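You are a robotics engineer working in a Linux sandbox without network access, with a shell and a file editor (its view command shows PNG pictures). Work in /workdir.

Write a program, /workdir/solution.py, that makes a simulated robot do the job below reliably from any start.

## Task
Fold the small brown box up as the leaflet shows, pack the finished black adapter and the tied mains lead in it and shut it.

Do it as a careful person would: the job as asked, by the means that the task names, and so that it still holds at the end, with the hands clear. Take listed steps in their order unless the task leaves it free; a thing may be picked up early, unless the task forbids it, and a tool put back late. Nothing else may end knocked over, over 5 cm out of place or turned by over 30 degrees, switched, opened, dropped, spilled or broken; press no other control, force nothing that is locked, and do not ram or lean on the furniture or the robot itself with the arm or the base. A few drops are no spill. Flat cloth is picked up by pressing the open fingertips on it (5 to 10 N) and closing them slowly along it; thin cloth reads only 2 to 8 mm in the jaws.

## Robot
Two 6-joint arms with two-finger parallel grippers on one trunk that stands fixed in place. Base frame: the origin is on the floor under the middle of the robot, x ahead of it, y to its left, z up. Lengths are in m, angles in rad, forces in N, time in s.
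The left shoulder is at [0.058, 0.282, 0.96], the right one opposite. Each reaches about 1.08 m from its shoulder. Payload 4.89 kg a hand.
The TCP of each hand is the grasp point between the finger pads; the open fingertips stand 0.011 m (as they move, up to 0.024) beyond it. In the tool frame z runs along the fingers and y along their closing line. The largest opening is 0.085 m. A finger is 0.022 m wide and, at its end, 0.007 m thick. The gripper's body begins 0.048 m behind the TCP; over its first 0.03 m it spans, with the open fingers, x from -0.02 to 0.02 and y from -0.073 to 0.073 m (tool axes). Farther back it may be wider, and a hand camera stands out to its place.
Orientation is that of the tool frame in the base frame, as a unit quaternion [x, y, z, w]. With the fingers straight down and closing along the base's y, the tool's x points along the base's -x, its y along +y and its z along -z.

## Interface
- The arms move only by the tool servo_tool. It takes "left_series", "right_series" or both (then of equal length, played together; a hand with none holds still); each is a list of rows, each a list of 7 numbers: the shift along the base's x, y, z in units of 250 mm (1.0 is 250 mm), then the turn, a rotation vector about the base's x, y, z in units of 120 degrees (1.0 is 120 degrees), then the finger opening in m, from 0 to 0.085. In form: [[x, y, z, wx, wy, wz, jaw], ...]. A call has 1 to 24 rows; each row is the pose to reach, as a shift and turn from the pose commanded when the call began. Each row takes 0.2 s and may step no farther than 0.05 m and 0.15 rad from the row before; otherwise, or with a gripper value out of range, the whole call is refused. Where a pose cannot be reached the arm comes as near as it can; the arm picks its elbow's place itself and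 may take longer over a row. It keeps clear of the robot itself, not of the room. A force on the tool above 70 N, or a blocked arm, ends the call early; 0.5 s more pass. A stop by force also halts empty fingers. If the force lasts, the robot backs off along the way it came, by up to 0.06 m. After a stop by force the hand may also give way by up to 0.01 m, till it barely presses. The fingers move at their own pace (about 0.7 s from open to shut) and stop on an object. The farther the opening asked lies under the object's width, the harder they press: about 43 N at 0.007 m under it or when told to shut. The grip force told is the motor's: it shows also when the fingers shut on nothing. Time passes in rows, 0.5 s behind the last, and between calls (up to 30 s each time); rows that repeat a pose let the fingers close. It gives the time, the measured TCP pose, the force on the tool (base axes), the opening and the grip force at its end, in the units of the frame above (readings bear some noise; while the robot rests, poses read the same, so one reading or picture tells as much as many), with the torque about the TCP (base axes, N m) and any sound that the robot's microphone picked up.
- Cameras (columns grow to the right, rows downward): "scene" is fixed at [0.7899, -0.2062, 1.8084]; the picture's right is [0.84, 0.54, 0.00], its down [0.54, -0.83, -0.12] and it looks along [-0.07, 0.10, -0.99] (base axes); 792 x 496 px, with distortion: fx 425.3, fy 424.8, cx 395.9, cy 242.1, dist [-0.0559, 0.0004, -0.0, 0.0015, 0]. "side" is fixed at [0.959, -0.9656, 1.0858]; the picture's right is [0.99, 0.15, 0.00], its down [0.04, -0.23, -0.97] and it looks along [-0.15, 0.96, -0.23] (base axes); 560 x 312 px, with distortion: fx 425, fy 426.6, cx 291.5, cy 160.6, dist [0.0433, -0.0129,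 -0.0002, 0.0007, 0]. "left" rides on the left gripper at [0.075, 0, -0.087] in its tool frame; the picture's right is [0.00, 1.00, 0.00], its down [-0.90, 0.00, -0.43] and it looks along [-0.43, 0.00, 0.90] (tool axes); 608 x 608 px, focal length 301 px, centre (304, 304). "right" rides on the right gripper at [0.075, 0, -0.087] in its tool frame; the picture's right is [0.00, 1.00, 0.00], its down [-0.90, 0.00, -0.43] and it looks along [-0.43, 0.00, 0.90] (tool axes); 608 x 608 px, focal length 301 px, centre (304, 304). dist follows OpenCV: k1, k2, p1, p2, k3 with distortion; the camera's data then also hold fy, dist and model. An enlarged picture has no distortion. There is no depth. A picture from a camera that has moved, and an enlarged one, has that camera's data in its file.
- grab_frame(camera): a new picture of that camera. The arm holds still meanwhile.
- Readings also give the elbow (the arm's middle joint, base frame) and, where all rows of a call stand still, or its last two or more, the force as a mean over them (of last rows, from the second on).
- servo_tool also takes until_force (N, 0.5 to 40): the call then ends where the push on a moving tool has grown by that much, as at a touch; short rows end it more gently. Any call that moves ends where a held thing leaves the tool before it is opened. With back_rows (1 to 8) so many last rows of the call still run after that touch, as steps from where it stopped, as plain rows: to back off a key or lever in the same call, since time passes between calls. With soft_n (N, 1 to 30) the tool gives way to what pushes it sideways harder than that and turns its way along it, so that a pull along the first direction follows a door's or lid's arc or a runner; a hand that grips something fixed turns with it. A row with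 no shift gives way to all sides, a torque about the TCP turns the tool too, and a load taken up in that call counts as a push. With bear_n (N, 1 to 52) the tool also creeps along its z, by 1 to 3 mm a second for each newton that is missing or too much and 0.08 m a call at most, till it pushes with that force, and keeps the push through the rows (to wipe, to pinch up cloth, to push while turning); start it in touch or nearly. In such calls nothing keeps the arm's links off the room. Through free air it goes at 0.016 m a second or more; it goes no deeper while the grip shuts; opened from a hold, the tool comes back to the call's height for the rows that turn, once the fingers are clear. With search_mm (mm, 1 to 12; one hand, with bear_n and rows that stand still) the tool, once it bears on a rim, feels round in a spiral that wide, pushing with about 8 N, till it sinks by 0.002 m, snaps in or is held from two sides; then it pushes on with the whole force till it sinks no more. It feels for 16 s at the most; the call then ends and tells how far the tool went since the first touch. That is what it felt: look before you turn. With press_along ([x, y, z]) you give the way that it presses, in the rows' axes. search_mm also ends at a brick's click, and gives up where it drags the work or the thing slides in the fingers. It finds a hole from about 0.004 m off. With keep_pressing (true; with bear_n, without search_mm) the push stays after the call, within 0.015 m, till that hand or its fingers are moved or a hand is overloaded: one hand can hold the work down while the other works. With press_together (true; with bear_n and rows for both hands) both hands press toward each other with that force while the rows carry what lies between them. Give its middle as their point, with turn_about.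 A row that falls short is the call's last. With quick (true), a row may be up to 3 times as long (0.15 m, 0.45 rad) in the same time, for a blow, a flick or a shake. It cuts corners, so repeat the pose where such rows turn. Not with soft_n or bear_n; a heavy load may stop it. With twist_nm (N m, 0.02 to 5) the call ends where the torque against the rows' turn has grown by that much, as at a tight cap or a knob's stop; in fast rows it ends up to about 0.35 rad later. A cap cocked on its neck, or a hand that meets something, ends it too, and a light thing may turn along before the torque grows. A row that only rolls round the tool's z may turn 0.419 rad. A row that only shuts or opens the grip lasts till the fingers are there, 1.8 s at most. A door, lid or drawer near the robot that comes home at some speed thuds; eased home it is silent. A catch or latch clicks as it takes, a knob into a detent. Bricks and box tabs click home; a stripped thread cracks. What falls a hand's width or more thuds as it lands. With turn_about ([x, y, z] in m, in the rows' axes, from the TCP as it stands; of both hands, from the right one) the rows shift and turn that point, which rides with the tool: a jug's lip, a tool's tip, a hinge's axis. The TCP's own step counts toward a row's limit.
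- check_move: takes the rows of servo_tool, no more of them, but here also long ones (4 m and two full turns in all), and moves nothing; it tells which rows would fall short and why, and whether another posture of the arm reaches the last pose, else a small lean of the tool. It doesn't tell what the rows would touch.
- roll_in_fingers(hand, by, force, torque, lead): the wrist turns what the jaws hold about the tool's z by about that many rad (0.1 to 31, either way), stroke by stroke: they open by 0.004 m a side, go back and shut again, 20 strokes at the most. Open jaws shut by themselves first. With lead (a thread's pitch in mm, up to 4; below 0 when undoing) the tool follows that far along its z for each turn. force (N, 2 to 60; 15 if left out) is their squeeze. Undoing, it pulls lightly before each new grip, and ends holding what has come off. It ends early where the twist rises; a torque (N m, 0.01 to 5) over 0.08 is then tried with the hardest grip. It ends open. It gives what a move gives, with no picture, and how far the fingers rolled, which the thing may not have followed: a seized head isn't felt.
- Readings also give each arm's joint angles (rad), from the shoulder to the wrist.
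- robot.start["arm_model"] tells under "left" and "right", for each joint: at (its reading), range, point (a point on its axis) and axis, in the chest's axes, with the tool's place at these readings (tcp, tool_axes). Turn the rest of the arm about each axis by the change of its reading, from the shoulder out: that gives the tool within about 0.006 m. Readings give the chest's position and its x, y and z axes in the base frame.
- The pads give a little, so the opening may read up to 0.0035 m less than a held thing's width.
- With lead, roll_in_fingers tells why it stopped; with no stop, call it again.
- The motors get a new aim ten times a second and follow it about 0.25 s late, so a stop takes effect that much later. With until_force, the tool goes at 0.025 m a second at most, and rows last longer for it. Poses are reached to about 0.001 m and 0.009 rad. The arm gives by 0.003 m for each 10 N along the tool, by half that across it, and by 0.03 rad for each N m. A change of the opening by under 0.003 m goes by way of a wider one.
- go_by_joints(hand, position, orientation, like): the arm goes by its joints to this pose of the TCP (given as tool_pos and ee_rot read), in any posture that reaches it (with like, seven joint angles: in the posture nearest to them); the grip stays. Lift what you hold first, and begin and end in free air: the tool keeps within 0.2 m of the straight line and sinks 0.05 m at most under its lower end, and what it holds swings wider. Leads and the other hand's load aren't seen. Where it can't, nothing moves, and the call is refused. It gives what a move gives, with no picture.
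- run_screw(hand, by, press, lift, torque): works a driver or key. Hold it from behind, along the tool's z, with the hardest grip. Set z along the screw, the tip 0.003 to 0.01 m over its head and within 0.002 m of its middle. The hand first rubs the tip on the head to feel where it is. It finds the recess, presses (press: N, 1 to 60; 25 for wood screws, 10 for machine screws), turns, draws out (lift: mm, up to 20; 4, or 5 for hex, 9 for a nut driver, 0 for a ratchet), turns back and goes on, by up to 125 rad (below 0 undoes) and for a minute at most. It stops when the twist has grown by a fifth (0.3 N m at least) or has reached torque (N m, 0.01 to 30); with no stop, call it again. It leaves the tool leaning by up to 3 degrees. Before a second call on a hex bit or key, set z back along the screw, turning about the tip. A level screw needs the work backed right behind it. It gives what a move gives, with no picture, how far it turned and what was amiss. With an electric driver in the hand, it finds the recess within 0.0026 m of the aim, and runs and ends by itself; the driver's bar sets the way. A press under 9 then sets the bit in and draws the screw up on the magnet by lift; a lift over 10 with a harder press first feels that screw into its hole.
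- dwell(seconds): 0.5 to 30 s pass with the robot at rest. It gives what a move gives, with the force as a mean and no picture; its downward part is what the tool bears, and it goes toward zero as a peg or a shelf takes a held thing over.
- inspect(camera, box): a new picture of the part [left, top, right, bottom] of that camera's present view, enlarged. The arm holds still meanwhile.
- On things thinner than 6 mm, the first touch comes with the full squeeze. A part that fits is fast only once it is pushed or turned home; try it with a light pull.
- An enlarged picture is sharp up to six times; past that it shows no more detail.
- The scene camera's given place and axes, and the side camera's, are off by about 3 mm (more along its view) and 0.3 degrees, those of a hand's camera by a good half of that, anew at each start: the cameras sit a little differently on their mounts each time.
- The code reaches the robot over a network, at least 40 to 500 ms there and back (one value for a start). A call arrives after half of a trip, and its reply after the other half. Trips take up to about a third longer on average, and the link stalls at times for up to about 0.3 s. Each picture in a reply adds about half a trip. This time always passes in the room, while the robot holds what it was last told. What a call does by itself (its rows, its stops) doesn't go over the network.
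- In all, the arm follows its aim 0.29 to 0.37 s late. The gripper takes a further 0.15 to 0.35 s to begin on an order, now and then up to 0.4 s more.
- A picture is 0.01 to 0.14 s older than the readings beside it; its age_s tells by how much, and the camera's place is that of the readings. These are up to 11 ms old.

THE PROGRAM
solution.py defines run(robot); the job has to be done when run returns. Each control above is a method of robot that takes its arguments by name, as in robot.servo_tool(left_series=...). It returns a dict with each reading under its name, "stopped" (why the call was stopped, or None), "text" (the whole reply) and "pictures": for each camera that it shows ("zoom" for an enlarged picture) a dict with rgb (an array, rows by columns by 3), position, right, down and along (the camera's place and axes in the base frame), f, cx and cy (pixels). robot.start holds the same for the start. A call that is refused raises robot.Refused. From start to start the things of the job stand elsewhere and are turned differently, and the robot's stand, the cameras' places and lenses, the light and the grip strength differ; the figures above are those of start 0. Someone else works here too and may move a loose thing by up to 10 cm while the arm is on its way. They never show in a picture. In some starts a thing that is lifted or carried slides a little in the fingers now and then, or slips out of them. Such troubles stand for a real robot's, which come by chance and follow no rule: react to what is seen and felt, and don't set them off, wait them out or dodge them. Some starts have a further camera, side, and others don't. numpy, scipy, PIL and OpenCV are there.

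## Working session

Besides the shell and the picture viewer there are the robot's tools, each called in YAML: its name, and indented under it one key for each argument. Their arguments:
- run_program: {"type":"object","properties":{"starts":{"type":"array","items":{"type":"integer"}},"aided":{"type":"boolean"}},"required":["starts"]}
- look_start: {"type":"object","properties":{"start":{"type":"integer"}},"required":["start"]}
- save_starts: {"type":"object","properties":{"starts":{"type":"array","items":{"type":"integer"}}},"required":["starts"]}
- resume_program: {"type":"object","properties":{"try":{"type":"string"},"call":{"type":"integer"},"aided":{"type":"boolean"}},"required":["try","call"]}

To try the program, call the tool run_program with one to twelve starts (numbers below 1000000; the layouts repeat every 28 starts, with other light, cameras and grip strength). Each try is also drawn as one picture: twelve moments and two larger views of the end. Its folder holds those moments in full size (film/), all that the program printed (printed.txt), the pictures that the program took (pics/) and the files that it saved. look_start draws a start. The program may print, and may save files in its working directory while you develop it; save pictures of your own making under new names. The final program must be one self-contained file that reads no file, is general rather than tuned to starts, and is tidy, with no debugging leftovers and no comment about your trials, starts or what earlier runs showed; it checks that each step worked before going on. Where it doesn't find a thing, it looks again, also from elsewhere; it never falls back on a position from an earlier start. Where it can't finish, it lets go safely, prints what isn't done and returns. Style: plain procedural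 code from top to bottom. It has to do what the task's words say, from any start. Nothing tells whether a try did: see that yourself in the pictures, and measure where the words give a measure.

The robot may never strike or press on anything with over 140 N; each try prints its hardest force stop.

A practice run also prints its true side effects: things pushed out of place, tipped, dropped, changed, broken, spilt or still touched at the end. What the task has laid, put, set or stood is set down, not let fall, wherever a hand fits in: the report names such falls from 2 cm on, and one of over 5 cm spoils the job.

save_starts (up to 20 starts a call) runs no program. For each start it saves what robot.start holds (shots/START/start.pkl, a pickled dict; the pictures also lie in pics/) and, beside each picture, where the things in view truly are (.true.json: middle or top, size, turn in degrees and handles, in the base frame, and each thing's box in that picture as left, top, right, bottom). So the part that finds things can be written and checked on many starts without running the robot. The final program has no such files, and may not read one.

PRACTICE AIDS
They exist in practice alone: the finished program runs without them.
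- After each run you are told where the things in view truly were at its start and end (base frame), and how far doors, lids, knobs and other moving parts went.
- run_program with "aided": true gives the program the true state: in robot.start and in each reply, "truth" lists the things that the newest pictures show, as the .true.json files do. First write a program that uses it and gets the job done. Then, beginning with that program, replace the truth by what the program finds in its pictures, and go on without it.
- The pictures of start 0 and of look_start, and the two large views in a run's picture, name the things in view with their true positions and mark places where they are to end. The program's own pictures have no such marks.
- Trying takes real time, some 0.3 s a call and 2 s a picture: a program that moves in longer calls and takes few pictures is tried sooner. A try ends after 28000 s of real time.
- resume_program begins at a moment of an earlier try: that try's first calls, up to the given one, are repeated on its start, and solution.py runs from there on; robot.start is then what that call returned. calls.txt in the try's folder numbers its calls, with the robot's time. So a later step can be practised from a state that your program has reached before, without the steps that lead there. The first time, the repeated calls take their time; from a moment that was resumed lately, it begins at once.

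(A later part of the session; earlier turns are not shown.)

```bash
cd /workdir && cat parts/40_vision.py
```

```text
# ---------------------------------------------------------------- pictures

USUAL_BENCH_HEIGHT = 740.0  # only where the search begins; the height is then measured
BENCH_LENGTH = 916.0
ROWS_ABOVE_FINGERS = 325
BETWEEN_OPEN_FINGERS = np.s_[ROWS_ABOVE_FINGERS:440, 210:398]
CAMERA_MOUNT = shift(75, 0, -87) @ turn("y", -25.5) @ turn("z", 90)
BALL = np.array([(*polar(np.cos(rise), angle), np.sin(rise))
                 for rise in (-1.2, -0.6, 0, 0.6, 1.2) for angle in range(0, 360, 30)])


def make_view(camera, picture):
    """A picture with its camera's frame, its brown parts, and the parts that no arm hides."""
    frame = np.eye(4)
    frame[:3] = np.array([picture["right"], picture["down"], picture["along"],
                          np.multiply(picture["position"], 1000)]).T
    if camera in HANDS:
        frame = measured_pose(camera)[0] @ CAMERA_MOUNT
    rgb = picture["rgb"].astype(np.float32)
    red, green, blue = np.moveaxis(cv2.GaussianBlur(rgb, (0, 0), 0.7), 2, 0)
    view = SimpleNamespace(
        camera=camera, frame=frame, rgb=rgb, warmth=red - blue, tint=(red - blue) / (red + blue + 20),
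        focal=np.array([picture["f"], picture.get("fy", picture["f"])]),
        centre=np.array([picture["cx"], picture["cy"]]) - 0.5,
        distortion=picture.get("dist", np.zeros(5)), free=np.ones(rgb.shape[:2], np.uint8))
    view.brown = ((view.tint > 0.085) & (red > green)).astype(np.uint8)
    for hand in HANDS:
        if hand == camera:
            view.free[ROWS_ABOVE_FINGERS:] = 0
            view.free[BETWEEN_OPEN_FINGERS] = measured_pose(hand)[1] > 80
            continue
        for sphere in arm_shape(hand, measured_pose(hand))[0]:
            shell = sphere[:3] + (sphere[3] + 6) * BALL
            if carry(np.linalg.inv(frame), shell)[:, 2].min() > 20:
                paint(view.free, cv2.convexHull(project(view, shell).astype(np.float32))[:, 0], 0)
    return view


def look(camera):
    return make_view(camera, job.robot.grab_frame(camera=camera)["pictures"][camera])


def project(view, points):
    local = carry(np.linalg.inv(view.frame @ job.mount_error[view.camera]), points)
    x, y = np.moveaxis(local[..., :2] / np.maximum(local[..., 2:], 1), -1, 0)
    k1, k2, p1, p2, _ = view.distortion
    square = np.minimum(x * x + y * y, 2)
    gain = 1 + k1 * square + k2 * square ** 2
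    bent = np.stack([x * gain + 2 * p1 * x * y + p2 * (square + 2 * x * x),
                     y * gain + 2 * p2 * x * y + p1 * (square + 2 * y * y)], axis=-1)
    return bent * view.focal + view.centre


def paint(image, polygon, value):
    cv2.fillPoly(image, [np.round(polygon.clip(-9999, 9999) * 16).astype(np.int32)], value, shift=4)


def sample(image, pixels):
    return cv2.remap(image.astype(np.float32), pixels.astype(np.float32), None, cv2.INTER_LINEAR)


def grid(x0, x1, y0, y1, cell):
    """Points of a frame's plane; rows run along y, columns along x."""
    return lifted(np.dstack(np.meshgrid(np.arange(x0, x1, cell), np.arange(y0, y1, cell))), 0)


def from_above(views, images, points):
    """The mean of what the views show at some points, and whether any of them shows each."""
    total = weight = 0
    for view, image in zip(views, images):
        pixels = project(view, points)
        shown = sample(view.free, pixels) > 0.99
        total, weight = total + sample(image, pixels) * shown, weight + shown
    return (total / np.maximum(weight, 1)).astype(np.float32), weight > 0


def best_match(image, points, patches, yaw_step):
    """Where the edges of some (polygon, shade) patches fit a top view best: the score, the frame."""
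    cell, fine = points[0, 1, 0] - points[0, 0, 0], 6
    half = int(max(np.linalg.norm(polygon, axis=1).max() for polygon, _ in patches) / cell) + 4
    slopes = np.array(np.gradient(cv2.GaussianBlur(image, (0, 0), 1)))
    slopes /= np.hypot(ndimage.maximum_filter(np.hypot(*slopes), 3), 0.08)
    best = (-1.0, None)
    for yaw in np.arange(0, 360, yaw_step):
        pattern = np.zeros((2 * half * fine + 1,) * 2, np.float32)
        for polygon, shade in patches:
            paint(pattern, (polygon @ turn("z", -yaw)[:2, :2] / cell + half) * fine, shade)
        edges = np.array(np.gradient(cv2.GaussianBlur(pattern, (0, 0), 0.6 * fine)[::fine, ::fine]))
        score = sum(cv2.filter2D(slope, -1, edge, borderType=cv2.BORDER_CONSTANT)
                    for slope, edge in zip(slopes, edges)) / np.hypot(*edges).sum()
        if score.max() > best[0]:
            best = score.max(), shift(*points.reshape(-1, 3)[score.argmax()]) @ turn("z", yaw)
    return best


# ---------------------------------------------------------------- finding the box

def search_box(views, plane, points):
    """How well the box's footprint is seen among some points of a plane, and its rough frame."""
    brown, shown = from_above(views, [view.brown for view in views], carry(plane, points))
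    brown[~shown] = 0.3
    footprint = [(outline[:, :2] * 0.985, 1) for outline in panel_outlines(np.eye(4), job.angles)]
    score, frame = best_match(brown, points, footprint, 4)
    return score, plane @ frame


def silhouette(view, box, angles):
    mask = np.zeros(view.free.shape, np.uint8)
    for outline in panel_outlines(box, angles):
        paint(mask, project(view, outline), 1)
    return mask


def match_edges(view, box, angles, reach):
    """Pair points on the box's expected outline with the card's edges in a picture."""
    numbers, points, directions = FINE_RIM

    def shown(flat_points):
        return project(view, folded(box, angles, numbers, flat_points))

    pixels = shown(points)
    normals = (shown(points + directions) - pixels)[:, ::-1] * (1, -1)
    normals /= np.linalg.norm(normals, axis=1, keepdims=True) + 1e-9
    probes = pixels[:, None] + normals[:, None] * np.array([-5, -2.5, 2.5, 5])[:, None]
    outward = sample(silhouette(view, box, angles), probes) @ (0.5, 0.5, -0.5, -0.5)
    sought = (abs(outward) > 0.95) & (sample(view.free, probes).min(axis=1) > 0.99)
    normals *= np.sign(outward)[:, None]
    outer_face = np.sign(((shown(points + (0, 0, 1)) - pixels) * normals).sum(axis=1))
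    points = points + np.outer(outer_face, (0, 0, CARD / 2))
    pixels = shown(points)
    steps = np.arange(-reach - 2, reach + 2.01, 0.25)
    rays = pixels[:, None] + normals[:, None] * steps[:, None]
    fall = -ndimage.gaussian_filter1d(sample(view.warmth, rays), 3, order=1, mode="nearest") * 4
    fall *= sample(view.brown, rays + 3 * normals[:, None]) < 0.5
    offsets = steps[fall.argmax(axis=1)]
    found = sought & (fall.max(axis=1) > 4) & (abs(offsets) <= reach)
    return SimpleNamespace(view=view, sought=sought.sum(), numbers=numbers[found], points=points[found],
                           normals=normals[found], pixels=(pixels + normals * offsets[:, None])[found])


def fit_box(views, box, angles, free_height=False, calibrate=False):
    """Refine the box's frame and its folds' angles on its outline, with the cameras' mounts if asked.

    Gives the share of the outline that agrees, the frame and the angles."""
    cameras = sorted({view.camera for view in views}) if calibrate else []

    def changed(values):
        place, bends, errors = np.split(values, (4, 4 + len(angles)))
        for camera, error in zip(cameras, errors.reshape(-1, 6)):
            error = error * (1 if camera in HANDS else 2)
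            job.mount_error[camera] = shift(*error[:3] * 1.7) @ turn_by_vector(error[3:] * 0.17)
        return (box @ placed(*place[:3], place[3] * free_height),
                {name: angle + 2 * bend for (name, angle), bend in zip(angles.items(), bends)})

    def misses(values):
        state = changed(values)
        return np.concatenate([((project(match.view, folded(*state, match.numbers, match.points))
                                 - match.pixels) * match.normals).sum(axis=1) for match in matches])

    def costs(values):
        miss = misses(values)
        return np.r_[miss / (1 + (4 * miss / reach) ** 2) ** 0.4, values[:4] / 100, values[4:]]

    values = np.zeros(4 + len(angles) + 6 * len(cameras))
    for reach in (10, 5, 2.5):
        matches = [match_edges(view, *changed(values), reach) for view in views]
        values = least_squares(costs, values, max_nfev=15, xtol=1e-3).x
    return (abs(misses(values)) < 1.5).sum() / max(sum(match.sought for match in matches), 60), *changed(values)


def estimate_fold(views, box, angles, panel):
    """The angle of one fold that fits the brown in the views best; in doubt, the one expected."""
    def misfit(angle):
        wrong = sum(((silhouette(view, box, {**angles, panel: angle}) ^ view.brown) & view.free).sum()
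                    for view in views)
        return wrong + 4 * abs(angle - expected)

    expected = angles.get(panel, 0)
    return min([expected, *range(-60 if panel.endswith("ear") else 0, 121, 6)], key=misfit)


# ---------------------------------------------------------------- finding the bench and the leaflet

def strongest_line(points, weights, headings, lowest, highest):
    """The line that gathers the most weight: its length, its normal's heading, its distance."""
    lines = []
    for angle in headings:
        sums, edges = np.histogram(points @ polar(1, angle), np.arange(lowest, highest, 2.0), weights=weights)
        sums = ndimage.gaussian_filter1d(sums, 1.2)
        lines.append((sums.max(), angle, edges[sums.argmax()] + 1))
    return max(lines)


def find_bench(views):
    """Find the bench by its thin brown rim, and the foot of the leaflet on it."""
    middle = shift(*carry(job.box, (0, BLANK_MIDDLE, 0)))
    plane = grid(-750, 750, -750, 750, 2.5)
    light, shown = from_above(views, [view.rgb.min(axis=2) for view in views], carry(middle, plane))
    tint, _ = from_above(views, [view.tint for view in views], carry(middle, plane))
    blank = np.zeros(shown.shape, np.uint8)
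    for outline in panel_outlines(np.linalg.inv(middle) @ job.box, {}):
        paint(blank, (outline[:, :2] + 750) / 2.5, 1)
    usable = ndimage.binary_erosion(shown & (blank == 0), iterations=3)

    rim = np.minimum(cv2.morphologyEx(tint, cv2.MORPH_TOPHAT, np.ones((7, 7))) * 10, 1) * usable
    spots, weights = plane[rim > 0.3][:, :2], rim[rim > 0.3]
    length, yaw, front = strongest_line(spots, weights, np.arange(-75, 75, 0.25), -270, -20)
    job.bench = middle @ turn("z", yaw) @ shift(front)
    inside = abs(spots @ polar(1, yaw) - front - 250) < 230
    ends = [strongest_line(spots[inside], weights[inside], [yaw + 90], *span)
            for span in ((-720, -260), (260, 720))]
    clearer_end = max(ends)[2]
    job.bench = job.bench @ shift(y=clearer_end - np.sign(clearer_end) * BENCH_LENGTH / 2)

    rise = np.dstack(np.gradient(cv2.GaussianBlur(light, (0, 0), 1))[::-1]) @ polar(1, yaw) * usable
    spots = carry(np.linalg.inv(job.bench) @ middle, plane[rise > 10])[:, :2]
    width, yaw, depth = strongest_line(spots, rise[rise > 10] / 20, np.arange(-15, 15, 0.5), 300, 440)
    along = spots[abs(spots @ polar(1, yaw) - depth) < 3] @ polar(1, yaw + 90)
    centres = np.arange(-250, 250, 5)
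    counts = (abs(along - centres[:, None]) < LEAFLET_WIDTH / 2).sum(axis=1)
    job.leaflet = job.bench @ turn("z", yaw) @ shift(depth, centres[counts >= counts.max() - 2].mean())
    return min(length / 2, max(ends)[0], width) > 25


# ---------------------------------------------------------------- finding the adapter and the lead

# A thing's frame has its origin under the place where it is gripped, and x along its length.
# Its lane is the span of y in the box in which its middle is to end.
# Its marks are the light and dark patches that it shows from above, at the height marks_at.
THINGS = {
    "adapter": SimpleNamespace(
        ends=(-71, 52), width=58, height=47, grip_width=58, grip_height=14, lane=(-25, -8), marks_at=38.5,
        marks=[(rectangle(-52, 52, -28, 28), -0.12), (rectangle(-41, 33, -26, -7), -0.25),
               (rectangle(-4.7, -0.9, -27, 28), 0.4), (rectangle(4.5, 43, -2, 26), 0.8)]),
    "lead": SimpleNamespace(
        ends=(-68, 54), width=28, height=30, grip_width=22, grip_height=7, lane=(24, 50), marks_at=20,
        marks=[(rectangle(-52, -18, -14, 14), -0.8), (rectangle(-18, 41, -11, 11), -0.8),
               (rectangle(41, 54, -7, 7), -0.8), (rectangle(2, 6, -11, 11), 1.2)]),
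}


def search_thing(name, view, points, yaw_step):
    """How well a thing's marks are seen among some points of the bench, and its frame."""
    thing = THINGS[name]
    places = carry(job.bench, points + (0, 0, thing.marks_at))
    light, shown = from_above([view], [cv2.GaussianBlur(view.rgb.mean(axis=2), (0, 0), 0.6)], places)
    depth, aside, _ = np.moveaxis(carry(np.linalg.inv(job.leaflet), places), 2, 0)
    shown &= (points[..., 0] > 0) & ((depth < -12) | (abs(aside) > LEAFLET_WIDTH / 2 + 15))
    if name == "lead" and "adapter" in job.things:
        along, across, _ = np.moveaxis(carry(np.linalg.inv(job.things["adapter"]), places), 2, 0)
        shown &= (abs(along) > 60) | (abs(across) > 36)
    if not shown.any():
        return 0.0, None
    shade = np.log((light + 5) / (np.median(light[shown]) + 5)).clip(-1.2, 1.2) * shown
    score, frame = best_match(shade, points, thing.marks, yaw_step)
    return score, job.bench @ frame
```

```bash
cd /workdir && cat parts/50_survey.py parts/60_folding.py
```

```text
# ---------------------------------------------------------------- looking the bench over

# Places to look from: depth on the bench, distance from its middle, roll away from the robot.
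LOOKOUTS = [(225, 220, 0), (290, 330, 0), (160, 130, 0), (160, 350, 0), (290, 130, 0)]
CALIBRATION_LOOKOUTS = [(200, 150, 100), (225, 150, -45), LOOKOUTS[0]]
LOOKOUT_HEIGHT = 330.0


def lookout_pose(hand, depth, aside, roll, height=LOOKOUT_HEIGHT):
    """A hand's pose at a lookout, or as near to it as the arm has room for."""
    side = LEFTWARD[hand]
    offsets = sorted(product((0, -30, 30, -60, 60, -90), (0, -40, 40, -80, -120)), key=np.linalg.norm)
    poses = (hand_pose(job.bench, (depth + deeper, side * max(aside + wider, 110), height), 180 - side * roll, jaw=85)
             for deeper, wider in offsets)
    return first_with_room(poses, lambda pose: room_for(hand, [pose]), 20)[0]


def look_from(*lookout):
    travel({hand: lookout_pose(hand, *lookout) for hand in HANDS})
    return [look(hand) for hand in HANDS]


def resting_pose(hand, other_poses):
    """A pose for an idle hand that leaves the other arm room."""
    poses = (lookout_pose(hand, depth, aside, 0) for aside in (220, 330, 450) for depth in (225, 130, 310))
    return first_with_room(poses, lambda pose: room_for(OTHER[hand], other_poses, pose),
                           min(30, room_for(OTHER[hand], other_poses)))[0]


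def locate_box(views, panels=()):
    """Measure the box's place and its folds, the panels named being in doubt; tells whether it was seen."""
    agreement, box, _ = fit_box(views, job.box, job.angles)
    if agreement < 0.7:
        found = search_box(views, job.bench, grid(-150, 520, -600, 600, 5))[1]
        box = max((agreement, box), fit_box(views, found, job.angles), key=lambda fit: fit[0])[1]
    angles = dict(job.angles)
    for panel in panels:
        angles[panel] = estimate_fold(views, box, angles, panel)
    agreement, box, angles = fit_box(views, box, angles)
    if agreement > 0.65:
        job.box, job.angles = box, angles
    return agreement > 0.65


def sight_thing(name, views, near=None, span=100, cell=2.5):
    """The best sighting (score, frame) of a thing: near a frame, or anywhere on the bench."""
    points = grid(-40, 500, -580, 560, cell)
    if near is not None:
        x, y, _ = within(job.bench, near)
        points = grid(x - span, x + span, y - span, y + span, cell)
    return max((search_thing(name, view, points, 2 * cell) for view in views), key=lambda sighting: sighting[0])


def grip_pose(name, frame, camera):
    return hand_pose(frame, (0, 0, THINGS[name].grip_height), camera, jaw=THINGS[name].grip_width)


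def hands_by_nearness(frame):
    return HANDS if within(job.bench, frame)[1] > 0 else HANDS[::-1]


def look_closely(name, hand, frame):
    """Look for a thing under a hand that hovers over it; tells whether it is there."""
    score, frame = sight_thing(name, [look(hand)], frame, 160, 1.5)
    if score > 0.42:
        job.things[name] = frame
    return score > 0.42


def hover_pose(grip):
    return with_jaw(raised(grip, 100), 85)


def hover_and_look(name, frame):
    """Bring a hand over the place where a thing should be, and look; tells whether it is there."""
    hovers = [(hand, hover_pose(grip_pose(name, frame, camera)))
              for hand in hands_by_nearness(frame) for camera in (0, 180, 90, 270)]
    (hand, hover), room = first_with_room(hovers, lambda choice: room_for(choice[0], choice[1:]), 15)
    if room < 0:
        return False
    travel({hand: hover, OTHER[hand]: resting_pose(OTHER[hand], [hover])})
    return look_closely(name, hand, frame)


def locate_thing(name, views):
    """Find a loose thing where it last was, else anywhere; a doubtful sighting gets a close look."""
    last = job.things.pop(name, None)
    if last is not None:
        score, frame = sight_thing(name, views, last)
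        if score > 0.33 and np.linalg.norm((frame - last)[:2, 3]) < 22:
            job.things[name] = last
            return True
    score, frame = sight_thing(name, views)
    if score > 0.5:
        job.things[name] = frame
    elif score > 0.33:
        hover_and_look(name, frame)
    return name in job.things


def survey(panels=()):
    """Find the box and the loose things, from one lookout after another."""
    box_seen, missing = False, [name for name in THINGS if name not in job.packed]
    for number, lookout in enumerate(LOOKOUTS):
        views = look_from(*lookout)
        box_seen = box_seen or locate_box(views, panels)
        if number and missing:
            views.append(look("scene"))
        missing = [name for name in missing if not locate_thing(name, views)]
        if box_seen and not missing:
            return
    raise Setback(f"the {missing[0] if box_seen else 'box'} was not found")


def find_workplace():
    """Find the blank, the bench and the leaflet; where the arms hide them, move the arms and look again."""
    for inward, sideways in ((0, 0), (100, 120), (0, -200)):
        if inward or sideways:
            follow({hand: [(shift(-inward, LEFTWARD[hand] * sideways, 60) @ job.aim[hand][0], 85)] for hand in HANDS})
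        views = [look(camera) for camera in ("scene", *HANDS)]
        found = search_box(views, shift(z=USUAL_BENCH_HEIGHT), grid(-200, 1500, -1300, 1300, 6))[1]
        agreement, job.box, _ = fit_box(views, found, {}, free_height=True, calibrate=True)
        if agreement > 0.7 and find_bench(views[:1]):
            return
    raise Setback("the blank and the bench were not found")


def feel_bench_height():
    """Touch the middle of the blank, and correct the heights that the pictures gave."""
    poses = [(hand, hand_pose(job.box, (0, BLANK_MIDDLE, CARD), job.near)) for hand in HANDS]
    hand, pose = max(poses, key=lambda choice: room_for(choice[0], choice[1:]))
    travel({hand: pose, OTHER[hand]: resting_pose(OTHER[hand], [pose])})
    error = lower_until_touch(hand, pose, 4, 15)
    if abs(error) > 12:
        raise Setback("the blank was not felt where it was seen")
    job.box, job.bench, job.leaflet = (shift(z=error) @ frame for frame in (job.box, job.bench, job.leaflet))


def calibrate_hand_cameras():
    """Find how the cameras sit on the hands, from views of the flat blank at several rolls."""
    for _ in range(3):
        views = [view for lookout in CALIBRATION_LOOKOUTS for view in look_from(*lookout)]
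        locate_box(views[-2:])
        agreement, box, _ = fit_box(views, job.box, {}, calibrate=True)
        if agreement > 0.8:
            job.box = box
            return
    raise Setback("the views of the blank don't agree")


# ---------------------------------------------------------------- folding
# A "way" to do a step names the working hand, the poses that need room (the first is where it
# begins), and the pose in which the other hand holds the box down. Creases spring back to about
# six tenths of the angle at which they were held, so each is folded well beyond its place.

FRONT, BACK = -1, 1
SETTING_TIME = 10


def way_to(end, poses, hold, **details):
    """A way in which the hand at that end of the box works."""
    return SimpleNamespace(hand=job.hand_at[end], poses=poses, hold=hold, **details)


def hold_pose(box, end, y, lean=40, camera=None):
    """Closed fingertips on the box's middle line, the wrist leaning to the hand's own end."""
    return hand_pose(box, (0, y, CARD + 4), job.near if camera is None else camera, lean, 90 * end)


def hold_in_tray(box):
    return hold_pose(box, FRONT, 0, 20, camera=-90)


def take_places(way):
    """Bring the working hand over its start, and hold the box down with the other."""
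    holder = OTHER[way.hand]
    travel({way.hand: way.poses[0], holder: way.hold})
    if abs(lower_until_touch(holder, way.hold, 5, 8)) > 4:
        raise Setback("the holding hand did not come down on flat card")
    move(holder, raised(job.aim[holder], -7), step=4)


def edge_pose(hinge, camera, angle, radius, lean=0.0, rise=0.0, overhang=0.0):
    """Closed fingers whose inner side is on an arc about a hinge, at their tips or so far short of them.

    The camera is at 0 (outward) or 180."""
    out, high = polar(radius, angle)
    frame, jaw = hand_pose(hinge, (out, 0, high + rise), camera, lean, corner=polar(-HALF_FINGER, camera))
    return frame @ shift(z=overhang), jaw


def reach_of(panel):
    _, hinge, outline = PANELS[panel]
    return carry(np.linalg.inv(hinge), lifted(outline, 0))[:, 0].max()


def scoop_poses(hinge, camera, reach, lean):
    return [edge_pose(hinge, camera, 0, reach + 8), edge_pose(hinge, camera, 0, reach + 8, rise=90),
            edge_pose(hinge, camera, 28, reach, lean)]


def scoop(hand, hinge, camera, reach, first_lift, lean):
    """Get the fingertips under a flat panel: lift it by its edge, let it settle ajar, and slip in below.

    Where the fingers lean far, the panels that it hangs on ride up with it."""
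    arc = partial(edge_pose, hinge, camera)
    move(hand, arc(0, reach + 8, -2, 5), rest=1)
    take_aim(hand)
    radius = reach - 2
    move(hand, *[arc(0, reach + 6, -2, -0.3)] * 2, arc(0, radius, -2, -0.6), step=3)
    for _ in range(4):
        outward, _, upward = force_on(hand) @ hinge[:3, :3]
        push = outward - 0.7 * max(upward, 0)
        if push > 4:
            break
        radius -= min(2, (6 - push) / 2.5)
        move(hand, arc(0, radius, -2, -0.6))
    move(hand, *[arc(angle, radius, max(angle - 36, -2), -0.8)
                 for angle in (2, 6, *range(12, first_lift, 8), first_lift)])
    move(hand, arc(0, reach + 2, 0, 26), arc(0, reach + 4, 0, 12), arc(0, reach + 3), rest=1)
    move(hand, *[arc(angle, radius + 1.5, lean * share, overhang=6.5)
                 for angle, share in ((7, 0), (7, 0), (8, 0), (12, 0.2), (18, 0.5), (25, 0.8), (32, 1), (40, 1))],
         arc(46, reach - 10, lean), arc(55, reach - 14, lean))


def ways_to_fold(panel, box):
    if panel.endswith("side"):
        stances = [(end, end * along, -45 * end, 40) for along in (10, 40) for end in (FRONT, BACK)]
    elif panel.endswith("wing"):
        stances = [(BACK, 0, 150, 30), (FRONT, 0, 226, 35)]
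    else:
        stances = [(BACK, 0, 150, 30)]
    for (end, along, held_at, lean), camera in product(stances, (180, 0)):
        hinge = box @ shift(y=along) @ PANELS[panel][1]
        poses = scoop_poses(hinge, camera, reach_of(panel), 10) + [edge_pose(hinge, camera, 160, 40)]
        yield way_to(end, poses, hold_pose(box, -end, held_at, lean), hinge=hinge, camera=camera)


def fold_up(panel, farthest, way):
    """Raise a flat panel, and keep it bent over till its crease has set."""
    arc, radius = partial(edge_pose, way.hinge, way.camera), reach_of(panel) - 14
    take_places(way)
    scoop(way.hand, way.hinge, way.camera, reach_of(panel), first_lift=34, lean=10)
    move(way.hand, arc(65, radius, 8), arc(75, radius, 5), arc(85, radius, 2),
         *[arc(angle, radius, 0, 1.2) for angle in (*range(100, farthest, 12), farthest)])
    wait(SETTING_TIME)
    move(way.hand, *[arc(angle, radius) for angle in range(farthest - 15, 55, -18)], arc(55, radius, 0, 55))


def fork_pose(box, side, end, camera, angle, jaw=2.5, lean=3.0, outward=0.0):
    """The fingers astride an ear that is turned in by an angle; side and end are +1 or -1."""
    ear = box @ shift(side * (86 + outward), end * 60, CARD / 2) @ turn("y", side * lean) @ turn("z", side * end * angle)
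    return hand_pose(ear, (0, end * 38, 30), camera, jaw=jaw)


def ways_to_turn_ear(side, end, box):
    for (worker, held_at), camera in product(((end, -45 * end), (-end, 165 * end)), (90, 270)):
        fork = partial(fork_pose, box, side, end, camera)
        poses = [fork(0, 60, outward=12), raised(fork(0, 60, outward=12), 60), *map(fork, range(15, 151, 15))]
        yield way_to(worker, poses, hold_pose(box, -worker, held_at), fork=fork)


def turn_ear(way):
    """Take an ear loosely between the fingers, and keep it bent inward till its crease has set."""
    hand, fork = way.hand, way.fork
    take_places(way)
    if lower_until_touch(hand, way.poses[0], 6, 0) > 5:
        raise Setback("a finger came down on the ear")
    move(hand, fork(0, 40, outward=8), fork(0, 20, outward=4), fork(0), rest=1)
    move(hand, *[fork(angle) for angle in np.linspace(0, 150, 22)[1:]])
    wait(SETTING_TIME)
    move(hand, *[fork(angle) for angle in np.linspace(150, 96, 10)[1:]], fork(96, lean=-2), rest=1)
    move(hand, fork(96, 24, lean=-2), rest=2)
    move(hand, raised(job.aim[hand], 60))


def front_pose(box, angle, radius):
    """Closed fingers behind the front wall, on an arc about its foot."""
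    return edge_pose(box @ PANELS["front wall"][1] @ shift(0.8), 0, angle, radius, 40)


def ways_to_raise_front_wall(box):
    poses = scoop_poses(box @ PANELS["inner wall"][1], 0, reach_of("inner wall"), 32)
    yield way_to(FRONT, poses + [front_pose(box, 90, 46), front_pose(box, 20, 130)], hold_pose(box, BACK, 45))


def raise_front_wall(way):
    arc = partial(front_pose, job.box)
    take_places(way)
    scoop(way.hand, job.box @ PANELS["inner wall"][1], 0, reach_of("inner wall"), first_lift=46, lean=32)
    move(way.hand, *[arc(angle, 96) for angle in range(30, 65, 8)], arc(70, 85), arc(76, 70), arc(82, 55), arc(90, 46))
    wait(5)
    move(way.hand, arc(60, 46), arc(20, 130))


def roll_pose(box, camera, y, z, lean, jaw):
    """Open fingers that lean to the front, with the lower pad's tip at y and z."""
    return hand_pose(box, (0, y, z), camera, lean, -90, jaw, corner=(0, polar(jaw / 2, camera)[0]))


def clamp_pose(box, camera, z, lean, jaw=4.5):
    """The fingers astride the doubled front wall; as they lean along it, the palm comes down on its top."""
    return hand_pose(box, (*np.add(polar(lean / 2, camera), (0, -60.2)), z), camera, lean, camera + 180, jaw)


def ways_to_roll_front_wall(box):
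    for camera in (job.near + 180, job.near):
        roll, clamp = partial(roll_pose, box, camera), partial(clamp_pose, box, camera)
        poses = [roll(-180, 36, 60, 30), roll(-120, 36, 60, 30), roll(-63, 9, 0, 27),
                 clamp(12, 22), clamp(14, 45), clamp(80, 45)]
        yield way_to(FRONT, poses, hold_pose(box, BACK, 45), roll=roll, clamp=clamp)


def roll_front_wall(way):
    """Roll the front wall's inner half over the ears, and press its tabs into the floor."""
    hand, roll, clamp = way.hand, way.roll, way.clamp
    job.clicked = False
    take_places(way)
    move(hand, way.poses[0])
    move(hand, roll(-120, 36, 60, 30), roll(-85, 44, 60, 30), roll(-63, 48, 60, 30), step=15)
    move(hand, *[roll(-63, z, lean, jaw) for z, lean, jaw in
                 ((47, 40, 30), (44, 25, 34), (38, 12, 38), (28, 0, 38), (22, 0, 34), (15, 0, 30), (9, 0, 26))],
         step=4, rest=1)
    move(hand, *[roll(-63 + (spread - jaw) / 2, 9.5, 0, jaw) for jaw, spread
                 in ((18, 22), (12, 19), (6, 15), (0, 11), (0, 7), (0, 6))], rest=3)
    move(hand, *[clamp(10, 0)] * 3, clamp(11, 15), clamp(13, 30), clamp(17, 45), rest=2)
    move(hand, clamp(4, 45), step=2, rest=3)
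    move(hand, *[clamp(17, 45)] * 2, *[clamp(17, 45, 22)] * 3, clamp(80, 45, 22))
    if not job.clicked:
        raise Setback("the tabs did not click into the floor")


def lid_pose(box, angle, radius, lean=40.0):
    """Closed fingers behind the back wall and the lid, on an arc about the back wall's foot."""
    return edge_pose(box @ PANELS["back wall"][1] @ shift(0.8), 0, angle, radius, lean)


def ways_to_raise_back_wall(box):
    poses = scoop_poses(box @ PANELS["flap"][1], 0, reach_of("flap"), 32)
    poses += [lid_pose(box, 12, 195, 35), lid_pose(box, 100, 197, 30), lid_pose(box, 28, 240)]
    yield way_to(BACK, poses, hold_in_tray(box))


def raise_back_wall(way):
    """Lift the lid's far end on a circle, so that the back wall comes up against the ears."""
    arc = partial(lid_pose, job.box)
    take_places(way)
    scoop(way.hand, job.box @ PANELS["flap"][1], 0, reach_of("flap"), first_lift=46, lean=32)
    move(way.hand, arc(12, 194, 35), arc(20, 195), arc(28, 196), arc(36, 197), arc(45, 197),
         *[arc(angle, 197, 30) for angle in (55, 65, 75, 85, 92, 98, 104)])
    move(way.hand, *[arc(angle, 197) for angle in (90, 75, 60, 45, 35, 28)], arc(28, 240))


def ways_to_lay_lid_back(box):
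    for camera in (job.near, job.near + 180):
        poses = [hand_pose(box @ shift(y=62.2) @ turn("x", angle) @ shift(y=90) @ turn("x", -angle),
                           (0, 0, 1), camera, 10, 90) for angle in (60, 45, 30, 20, 10, 5, 0)]
        yield way_to(BACK, poses, hold_in_tray(box))


def lay_lid_back(way):
    """Lay the lid on the bench again, where its wings and its flap can be creased."""
    take_places(way)
    move(way.hand, *way.poses, step=12)
    wait(SETTING_TIME)
    move(way.hand, *way.poses[::-2])


def flap_pose(box, camera, angle, jaw, up_the_flap=25):
    """The fingers astride the raised flap, with the back wall and the lid lifted by an angle."""
    out, high = polar(up_the_flap, 73)
    return hand_pose(box @ shift(0, 62.2, CARD / 2) @ turn("x", angle), (0, 173.2 + out, high), camera, 17, 90, jaw)


def closing_pose(box, angle):
    """Closed fingers on the outside of the lid, which is bent over the upright back wall by an angle."""
    return hand_pose(box, carry(shift(0, 62.2, 56.75) @ turn("x", angle), (0, 0.75, 76)), 90, 35, 90,
                     corner=(-HALF_FINGER, 0))


def lifting_poses(box):
    """From under the half-raised lid till the back wall stands upright."""
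    arc = [lid_pose(box, angle, radius) for angle, radius
           in ((15, 156), (25, 156), (35, 156), (45, 156), (55, 156), (65, 150), (75, 142), (83, 136))]
    return arc + [closing_pose(box, 0)]


def ways_to_stand_lid_up(box):
    for camera in (job.near, job.near + 180):
        flap = partial(flap_pose, box, camera)
        poses = [flap(3, 40, 70), flap(3, 40), flap(50, 25), lid_pose(box, 33, 272, 20),
                 lid_pose(box, 3.5, 190, 26), lid_pose(box, 15, 240), closing_pose(box, 0)]
        yield way_to(BACK, poses, hold_in_tray(box), flap=flap)


def stand_lid_up(way):
    """Lift the lid by its flap till the fingers fit under it, and then push it upright."""
    hand, flap, arc = way.hand, way.flap, partial(lid_pose, job.box)
    take_places(way)
    move(hand, flap(3, 40, 70), flap(3, 40), step=20)
    move(hand, flap(3, 2.5), rest=3)
    move(hand, *[flap(angle, 2.5) for angle in range(8, 51, 7)], rest=8)
    move(hand, flap(50, 25), rest=4)
    move(hand, arc(33, 272, 20), arc(10, 225), arc(3.5, 190, 26), arc(4, 165, 26), arc(8, 156))
    move(hand, *lifting_poses(job.box))
    move(hand, *lifting_poses(job.box)[::-1], arc(15, 240))


def guide_pose(box, y, z):
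    """Closed fingers ahead of the front wall, with their upper tip edge at y and z."""
    return hand_pose(box, (0, y, z), -90, 35, -90, corner=(-HALF_FINGER, 0))


def ways_to_shut(box):
    poses = [lid_pose(box, 15, 240), lid_pose(box, 15, 156), closing_pose(box, 70)]
    yield way_to(BACK, poses, guide_pose(box, -52, 75))


def shut_lid(way):
    """Bend the lid over while the other hand steers its flap in behind the front wall."""
    closer, guider = way.hand, OTHER[way.hand]
    lid, guide = partial(closing_pose, job.box), partial(guide_pose, job.box)
    travel({closer: way.poses[0], guider: guide(-80, 45)})
    follow({closer: way.poses[:2], guider: [guide(-80, 45), guide(-64, 45)]}, step=25)
    move(closer, *lifting_poses(job.box), *[lid(angle) for angle in range(6, 63, 8)])
    move(guider, guide(-85, 55), guide(-85, 72), guide(-78, 90), guide(-66, 87), guide(-57, 80), guide(-49.5, 77.5))
    follow({closer: [lid(64), lid(66), lid(68), lid(70)],
            guider: [guide(-50.5, 76), guide(-51.5, 75), guide(-52.5, 74), guide(-54, 74),
                     guide(-70, 74), guide(-110, 90)]})
    move(closer, lid(76), lid(82), step=4)
    wait(3)
    move(closer, raised(lid(82), 12), raised(lid(82), 50))
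```

```bash
cd /workdir && cat parts/70_carrying.py parts/80_planning.py parts/90_run.py
```

```text
# ---------------------------------------------------------------- carrying the adapter and the lead

def ways_to_carry(name, places):
    """The ways to take a thing from where it lies to one of some places."""
    for place, hand, camera in product(places, hands_by_nearness(job.things[name]), (0, 180)):
        grip, put = grip_pose(name, job.things[name], camera), grip_pose(name, place, camera)
        yield SimpleNamespace(hand=hand, poses=[hover_pose(grip), with_jaw(grip, grip[1] + 25), put, hover_pose(put)],
                              hold=None, grip=grip, put=put)


def draw_within_reach(name):
    """Where an upright hand can't reach a thing, rake it nearer with leaning fingers."""
    frame = job.things[name]
    room = max(map(room_of, ways_to_carry(name, [frame])))
    if room > 5:
        return
    hand = hands_by_nearness(frame)[0]
    line = shift(*frame[:3, 3]) @ turn("z", heading(job.shoulder[hand] - frame[:3, 3]))
    along, across = np.abs(polar(1, within(line, frame)[2]))
    behind = -1 / max(along / THINGS[name].ends[1], 2 * across / THINGS[name].width)
    rakes = ([hand_pose(line, (x, 0, 17), camera, lean, jaw=25) for x in (behind - gap, behind + 10 - room)]
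             for gap in (50, 35) for lean in (25, 35, 45, 55) for camera in (165, 195))
    start, end = choose(SimpleNamespace(hand=hand, poses=poses, hold=None) for poses in rakes).poses
    travel({hand: start, OTHER[hand]: resting_pose(OTHER[hand], [start, end])})
    move(hand, raised(end, lower_until_touch(hand, start, 4, 0) + 1), step=12)
    move(hand, (shift(*-20 * line[:3, 0]) @ job.aim[hand][0], 25))
    survey()


def pick_up(name, places):
    """Grip a thing so that it can be put at one of some places; gives the way chosen."""
    for _ in range(4):
        way = choose(ways_to_carry(name, places))
        hand, hover = way.hand, way.poses[0]
        travel({hand: hover, OTHER[hand]: resting_pose(OTHER[hand], way.poses)})
        if not look_closely(name, hand, job.things[name]):
            raise Setback(f"the {name} is no longer where it was")
        way = choose(ways_to_carry(name, places))
        if (way.hand == hand and np.linalg.norm((way.grip[0] - hover[0])[:2, 3]) < 20
                and np.linalg.norm(turn_between(way.grip[0], hover[0])) < 20):
            break
    else:
        raise Setback(f"the {name} keeps changing its place")
    grip = way.poses[1]
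    move(hand, with_jaw(hover_pose(grip), grip[1]), raised(grip, 85 if is_over_floor(name) else 50))
    height = lower_until_touch(hand, grip, 6, 0)
    if height > 6 and not is_over_floor(name):
        raise Setback(f"the fingers met something on their way down to the {name}")
    move(hand, with_jaw(raised(grip, height + 4 if height > 6 else 0), 0), rest=4)
    if abs(measured_pose(hand)[1] - THINGS[name].grip_width) > 8:
        raise Setback(f"the fingers did not close on the {name}")
    job.load = name
    return way


def set_down(hand, put):
    """Carry the load over a pose, lower it till it stands, and open; tells whether it got down there."""
    travel({hand: with_jaw(put, 0)})
    if lower_until_touch(hand, with_jaw(put, 0), 4, 4) > 14:
        return False
    job.load = None
    set_jaw(hand, put[1] + 7)
    move(hand, (job.aim[hand][0] @ shift(z=-75), job.aim[hand][1]), step=20)
    return True


def take_to(name, places):
    """Move a thing to one of some places; if it meets something there, put it back."""
    way = pick_up(name, places)
    if not set_down(way.hand, way.put):
        set_down(way.hand, way.grip)
        raise Setback(f"the {name} met something on its way down")
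    job.things[name] = way.put[0] @ np.linalg.inv(way.grip[0]) @ job.things[name]


def places_in_box(name, box):
    """The adapter goes in the middle and is then slid forward; the lead is leant in behind it."""
    lane = shift(0, 4, CARD) if name == "adapter" else shift(0, 37, CARD + 2) @ turn("x", -14)
    return [box @ lane @ turn("z", yaw) @ shift(-sum(THINGS[name].ends) / 2) for yaw in (0, 180)]


def ways_to_pack(name, box):
    """The nearer hand needs room only at the box, since it can draw the thing within its reach."""
    for way in ways_to_carry(name, places_in_box(name, box)):
        if way.hand == hands_by_nearness(job.things[name])[0]:
            del way.poses[:2]
        yield way


def middle_in_box(name):
    """Where a thing's middle is in the box frame, and how far it is turned from lengthwise."""
    x, y, yaw = within(job.box, job.things[name] @ shift(sum(THINGS[name].ends) / 2))
    return x, y, wrap(yaw, 180)


def is_over_floor(name):
    x, y, _ = middle_in_box(name)
    return abs(x) < 86 and abs(y) < 62


def lies_in_lane(name, foremost, hindmost):
    """Whether a thing lies along the box between two depths, clear of where the wings come down."""
    x, y, yaw = middle_in_box(name)
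    return abs(x) < 19 and foremost < y < hindmost and abs(yaw) < 14


def slide_adapter_forward():
    x = within(job.box, job.things["adapter"])[0]
    way = choose(SimpleNamespace(hand=hand, hold=None, poses=[hand_pose(job.box, (x, y, z), camera)
                                                              for y, z in ((48, 24), (22, 24), (26, 95), (48, 150))])
                 for hand, camera in product((job.hand_at[FRONT], job.hand_at[BACK]), (job.near, job.near + 180)))
    travel({way.hand: way.poses[0], OTHER[way.hand]: resting_pose(OTHER[way.hand], way.poses)})
    if lower_until_touch(way.hand, way.poses[0], 5, 0) > 6:
        raise Setback("the fingers found no gap behind the adapter")
    move(way.hand, way.poses[1], step=5)
    move(way.hand, way.poses[2])


def pack(name, _way):
    """Put a thing in the box, unless it is there already, and look whether it lies where it should."""
    if name == "lead" or not lies_in_lane(name, -25, 12):
        take_to(name, places_in_box(name, job.box))
    if name == "adapter":
        slide_adapter_forward()
    if hover_and_look(name, job.things[name]) and lies_in_lane(name, *THINGS[name].lane):
        job.packed.add(name)


# ---------------------------------------------------------------- making room for a step

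ENOUGH_ROOM, AMPLE_ROOM = 3.0, 25.0


def room_of(way):
    """The least room that both arms have in a way; fingers that work on the bench must be over it."""
    rooms = [room_for(way.hand, way.poses, way.hold)]
    if way.hold:
        rooms.append(room_for(OTHER[way.hand], [way.hold, raised(way.hold, 85)]))
        (start, _, _), (held, _, _) = carry(np.linalg.inv(job.bench), [tip_of(way.poses[0]), tip_of(way.hold)])
        rooms += [start + 8, held - 40]
    return min(rooms)


def choose(ways, wanted=0.0):
    way, room = first_with_room(ways, room_of, max(wanted, AMPLE_ROOM))
    if room < -5:
        raise Setback("the arms have no room for it")
    return way


def has_room(step, box, spare=0.0):
    return any(room_of(way) >= step.room + spare for way in step.ways(box))


def pinch_pose(box, side, camera, jaw):
    """The fingers astride the middle of a raised side wall."""
    wall = box @ PANELS[side][1] @ turn("y", 90 - job.angles[side])
    return hand_pose(wall, (0, 0, 32), camera, jaw=jaw)


def slide_path(goal):
    """The box's frames on its way to a goal, drawn back from the leaflet where it would swing too near."""
    middle = shift(y=BLANK_MIDDLE)
    wanted = min(room_at_back(box_shape(job.box)), 10)
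    path = []
    for share in np.linspace(0, 1, 9):
        box = between(job.box @ middle, goal @ middle, share) @ np.linalg.inv(middle)
        path.append(shift(*job.leaflet[:3, 0] * min(room_at_back(box_shape(box)) - wanted, 0)) @ box)
    return path


def ways_to_slide(path):
    sides = [side for side in ("left side", "right side") if job.angles.get(side, 0) > 70]
    for side, hand, camera in product(sides, HANDS, (90, 270)):
        yield SimpleNamespace(hand=hand, poses=[pinch_pose(box, side, camera, 0) for box in path], hold=None)


def best_place(steps):
    """The place on the bench at which the most of the coming steps can be done, or None."""
    spots = sorted(product((160, 170, 185, 200, 220), range(-150, 181, 30), range(-36, 37, 12)),
                   key=lambda spot: np.linalg.norm(np.subtract(spot, (170, 0, 0)) * (2, 1, 4)))
    best, most = None, 0
    for spare, (x, y, yaw) in product((9, 3), spots):
        if most == len(steps) or (best is not None and spare < 9):
            break
        box = job.bench @ placed(x, y, yaw + job.near + 180) @ shift(y=-BLANK_MIDDLE)
        if room_at_back(box_shape(box)) < 15 or not has_room(steps[most], box, spare):
            continue
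        count = next((number for number, step in enumerate(steps) if not has_room(step, box, spare)), len(steps))
        if count > most and any(room_of(way) > ENOUGH_ROOM for way in ways_to_slide(slide_path(box)[::4])):
            best, most = box, count
    return best


def slide_box(path):
    """Pinch a side wall and slide the box along a path."""
    way = choose(ways_to_slide(path))
    hand, start = way.hand, with_jaw(way.poses[0], 26)
    travel({hand: start, OTHER[hand]: resting_pose(OTHER[hand], way.poses)})
    if lower_until_touch(hand, start, 5, 0) > 5:
        raise Setback("a finger came down on the side wall")
    set_jaw(hand, 0)
    move(hand, *way.poses, step=15)
    set_jaw(hand, 26)
    move(hand, raised(job.aim[hand], 60))
    job.box = path[-1]


def space_for(steps, box):
    """What the box and the hands take up near the bench during some steps, as spheres."""
    spheres = [box_shape(box), lifted(carry(box, [(0, 0, 0), (0, 177, 0)]), 40)]
    for step in steps:
        way = first_with_room(step.ways(box), room_of, AMPLE_ROOM)[0]
        if way.hold:
            spheres += [arm_shape(way.hand, pose)[0] for pose in way.poses] + [arm_shape(OTHER[way.hand], way.hold)[0]]
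    spheres = np.vstack(spheres)
    return spheres[spheres[:, 2] - spheres[:, 3] < job.bench[2, 3] + 80]


def parking_places(name, needed, needed_later):
    """Free places for a thing on the bench: those that stay free first, and then the nearest."""
    others = [thing_shape(other, frame) for other, frame in job.things.items() if other != name]
    taken, places = np.vstack([needed, *others]), []
    for x, y, yaw in product(range(60, 361, 25), range(-400, 401, 25), range(0, 360, 45)):
        place = job.bench @ placed(x, y, yaw)
        shape = thing_shape(name, place)
        depths, asides, _ = carry(np.linalg.inv(job.bench), shape[:, :3]).T
        if min(gap_between(shape, taken), room_at_back(shape) - 10, depths.min() - 15,
               BENCH_LENGTH / 2 - 10 - abs(asides).max()) > 25:
            *offset, twist = within(job.things[name], place)
            cramped = max(25 - gap_between(shape, needed_later), 0)
            places.append((30 * cramped + np.hypot(*offset) + abs(twist), place))
    return [place for _, place in sorted(places, key=lambda pair: pair[0])]


def clear_space(needed, needed_later):
    """Put the loose things aside that lie in a space; tells whether any did."""
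    in_the_way = [name for name in THINGS if name not in job.packed
                  and gap_between(thing_shape(name, job.things[name]), needed) < 10]
    for name in in_the_way:
        take_to(name, parking_places(name, needed, needed_later))
    return bool(in_the_way)


def make_room(steps):
    """Move the box if the arms can't do the next step where it is, and clear the space for that step."""
    if steps[0].packs:
        draw_within_reach(steps[0].packs)
    if not has_room(steps[0], job.box) and any(ways_to_slide([job.box])):
        goal = best_place(steps)
        if goal is not None:
            swept = np.vstack([box_shape(box) for box in slide_path(goal)])
            if clear_space(swept, space_for(steps, goal)):
                survey()
            slide_box(slide_path(goal))
            survey()
    if steps[0].folds and clear_space(space_for(steps[:1], job.box), space_for(steps, job.box)):
        survey()


# ---------------------------------------------------------------- the job

TRIES = 4


def new_step(title, ways, action, folds=None, packs=None):
    """A step; folds gives for some panels the angle expected afterward, and the least and most allowed."""
    return SimpleNamespace(title=title, ways=ways, action=action, folds=folds or {}, packs=packs, room=ENOUGH_ROOM)


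def list_steps():
    steps = [new_step(f"fold up the {side} side", partial(ways_to_fold, f"{side} side"),
                      partial(fold_up, f"{side} side", 163),
                      {f"{side} side": (96, 84, 115), f"{side} front ear": (-30, -70, 30),
                       f"{side} back ear": (-30, -70, 30)}) for side in HANDS]
    steps += [new_step(f"turn in the {side} {name} ear", partial(ways_to_turn_ear, -LEFTWARD[side], end), turn_ear,
                       {f"{side} side": (92, 80, 115), f"{side} {name} ear": (90, 70, 120)})
              for name, end in (("front", FRONT), ("back", BACK)) for side in HANDS]
    steps += [new_step("raise the front wall", ways_to_raise_front_wall, raise_front_wall,
                       {"front wall": (49, 35, 75), "inner wall": (5, -20, 50)}),
              new_step("roll the front wall over the ears", ways_to_roll_front_wall, roll_front_wall,
                       {"front wall": (90, 80, 100), "wall top": (90, 0, 180), "inner wall": (90, 0, 180)}),
              new_step("raise the back wall", ways_to_raise_back_wall, raise_back_wall,
                       {"back wall": (33, 15, 70), "lid": (5, -20, 40), "flap": (15, -20, 70)}),
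              new_step("lay the lid back", ways_to_lay_lid_back, lay_lid_back,
                       {"back wall": (3, -10, 12), "lid": (2, -15, 20)})]
    steps += [new_step(f"fold up the {panel}", partial(ways_to_fold, panel), partial(fold_up, panel, farthest),
                       {panel: (rest, rest - 10, rest + 20)})
              for panel, farthest, rest in (("left wing", 155, 93), ("right wing", 155, 93), ("flap", 125, 73))]
    steps += [new_step("stand the lid up", ways_to_stand_lid_up, stand_lid_up, {"back wall": (35, 18, 70)})]
    steps += [new_step(f"pack the {name}", partial(ways_to_pack, name), partial(pack, name), packs=name)
              for name in THINGS]
    steps += [new_step("shut the lid", ways_to_shut, shut_lid,
                       {"back wall": (90, 80, 100), "lid": (92, 84, 105), "flap": (95, 0, 180)})]
    return steps


def let_go():
    """Set down what is still held, open the fingers, and draw both hands back from the work."""
    for hand in HANDS:
        if job.load and job.aim[hand][1] == 0 and measured_pose(hand)[1] > 10:
            lower_until_touch(hand, raised(job.aim[hand], job.bench[2, 3] - tip_of(job.aim[hand])[2]), 4, 0)
    job.load = None
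    for hand in HANDS:
        if tip_of(job.aim[hand])[2] < job.bench[2, 3] + 220:
            width = measured_pose(hand)[1]
            if width > 0.8:
                with suppress(Setback):
                    set_jaw(hand, min(width + 12, 85))
            frame, jaw = job.aim[hand]
            retreats = [frame @ shift(z=-70)] + [shift(*polar(size, angle), 70) @ frame
                                                 for size in (0, 40) for angle in range(0, 360, 45)]
            retreat, _ = first_with_room(retreats, lambda to: room_for(hand, [(to, jaw)], job.aim[OTHER[hand]]), 8)
            with suppress(Setback):
                move(hand, (retreat, jaw), step=15)


def carry_out(steps):
    """Do the first of the steps that are left, look whether it worked, and try again if it didn't."""
    step = steps[0]
    for _ in range(TRIES):
        way = None
        try:
            make_room(steps)
            way = choose(step.ways(job.box), step.room)
            step.action(way)
        except Setback as trouble:
            print(f"Trouble as I tried to {step.title}: {trouble}")
            if way and isinstance(trouble, ShortOfAim):
                step.room = max(step.room, room_of(way) + 5)
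            let_go()
            survey(step.folds)
            continue
        job.angles.update({panel: expected for panel, (expected, _, _) in step.folds.items()})
        survey(step.folds)
        folds_hold = all(least <= job.angles[panel] <= most for panel, (_, least, most) in step.folds.items())
        if folds_hold and (step.packs is None or step.packs in job.packed):
            return
    raise Setback(f"could not {step.title}")


def begin(robot):
    """Learn where the robot, the bench and the work are."""
    start = robot.start
    job.robot, job.reading, job.clicked, job.load = robot, start, False, None
    job.angles, job.things, job.packed = {}, {}, set()
    job.mount_error = {camera: np.eye(4) for camera in ("scene", *HANDS)}
    job.shoulder = {hand: np.add(start["arm_model"][hand]["point"][0], start["chest position"]) * 1000
                    for hand in HANDS}
    job.aim = {hand: measured_pose(hand) for hand in HANDS}
    find_workplace()
    lid_at_left = abs(within(job.bench, job.box)[2]) < 90
    job.hand_at = dict(zip((BACK, FRONT), HANDS if lid_at_left else HANDS[::-1]))
    job.near = 180 if lid_at_left else 0  # the heading toward the robot in the box frame
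    feel_bench_height()
    calibrate_hand_cameras()
    survey()


def run(robot):
    steps = list_steps()
    try:
        begin(robot)
        steps[:2] = sorted(steps[:2], key=lambda step: -max(map(room_of, step.ways(job.box))))
        while steps:
            carry_out(steps)
            steps.pop(0)
        print("The box is folded, packed and shut.")
    except (Setback, robot.Refused) as trouble:
        print(f"Stopped: {trouble}. Not done: {', '.join(step.title for step in steps)}.")
```

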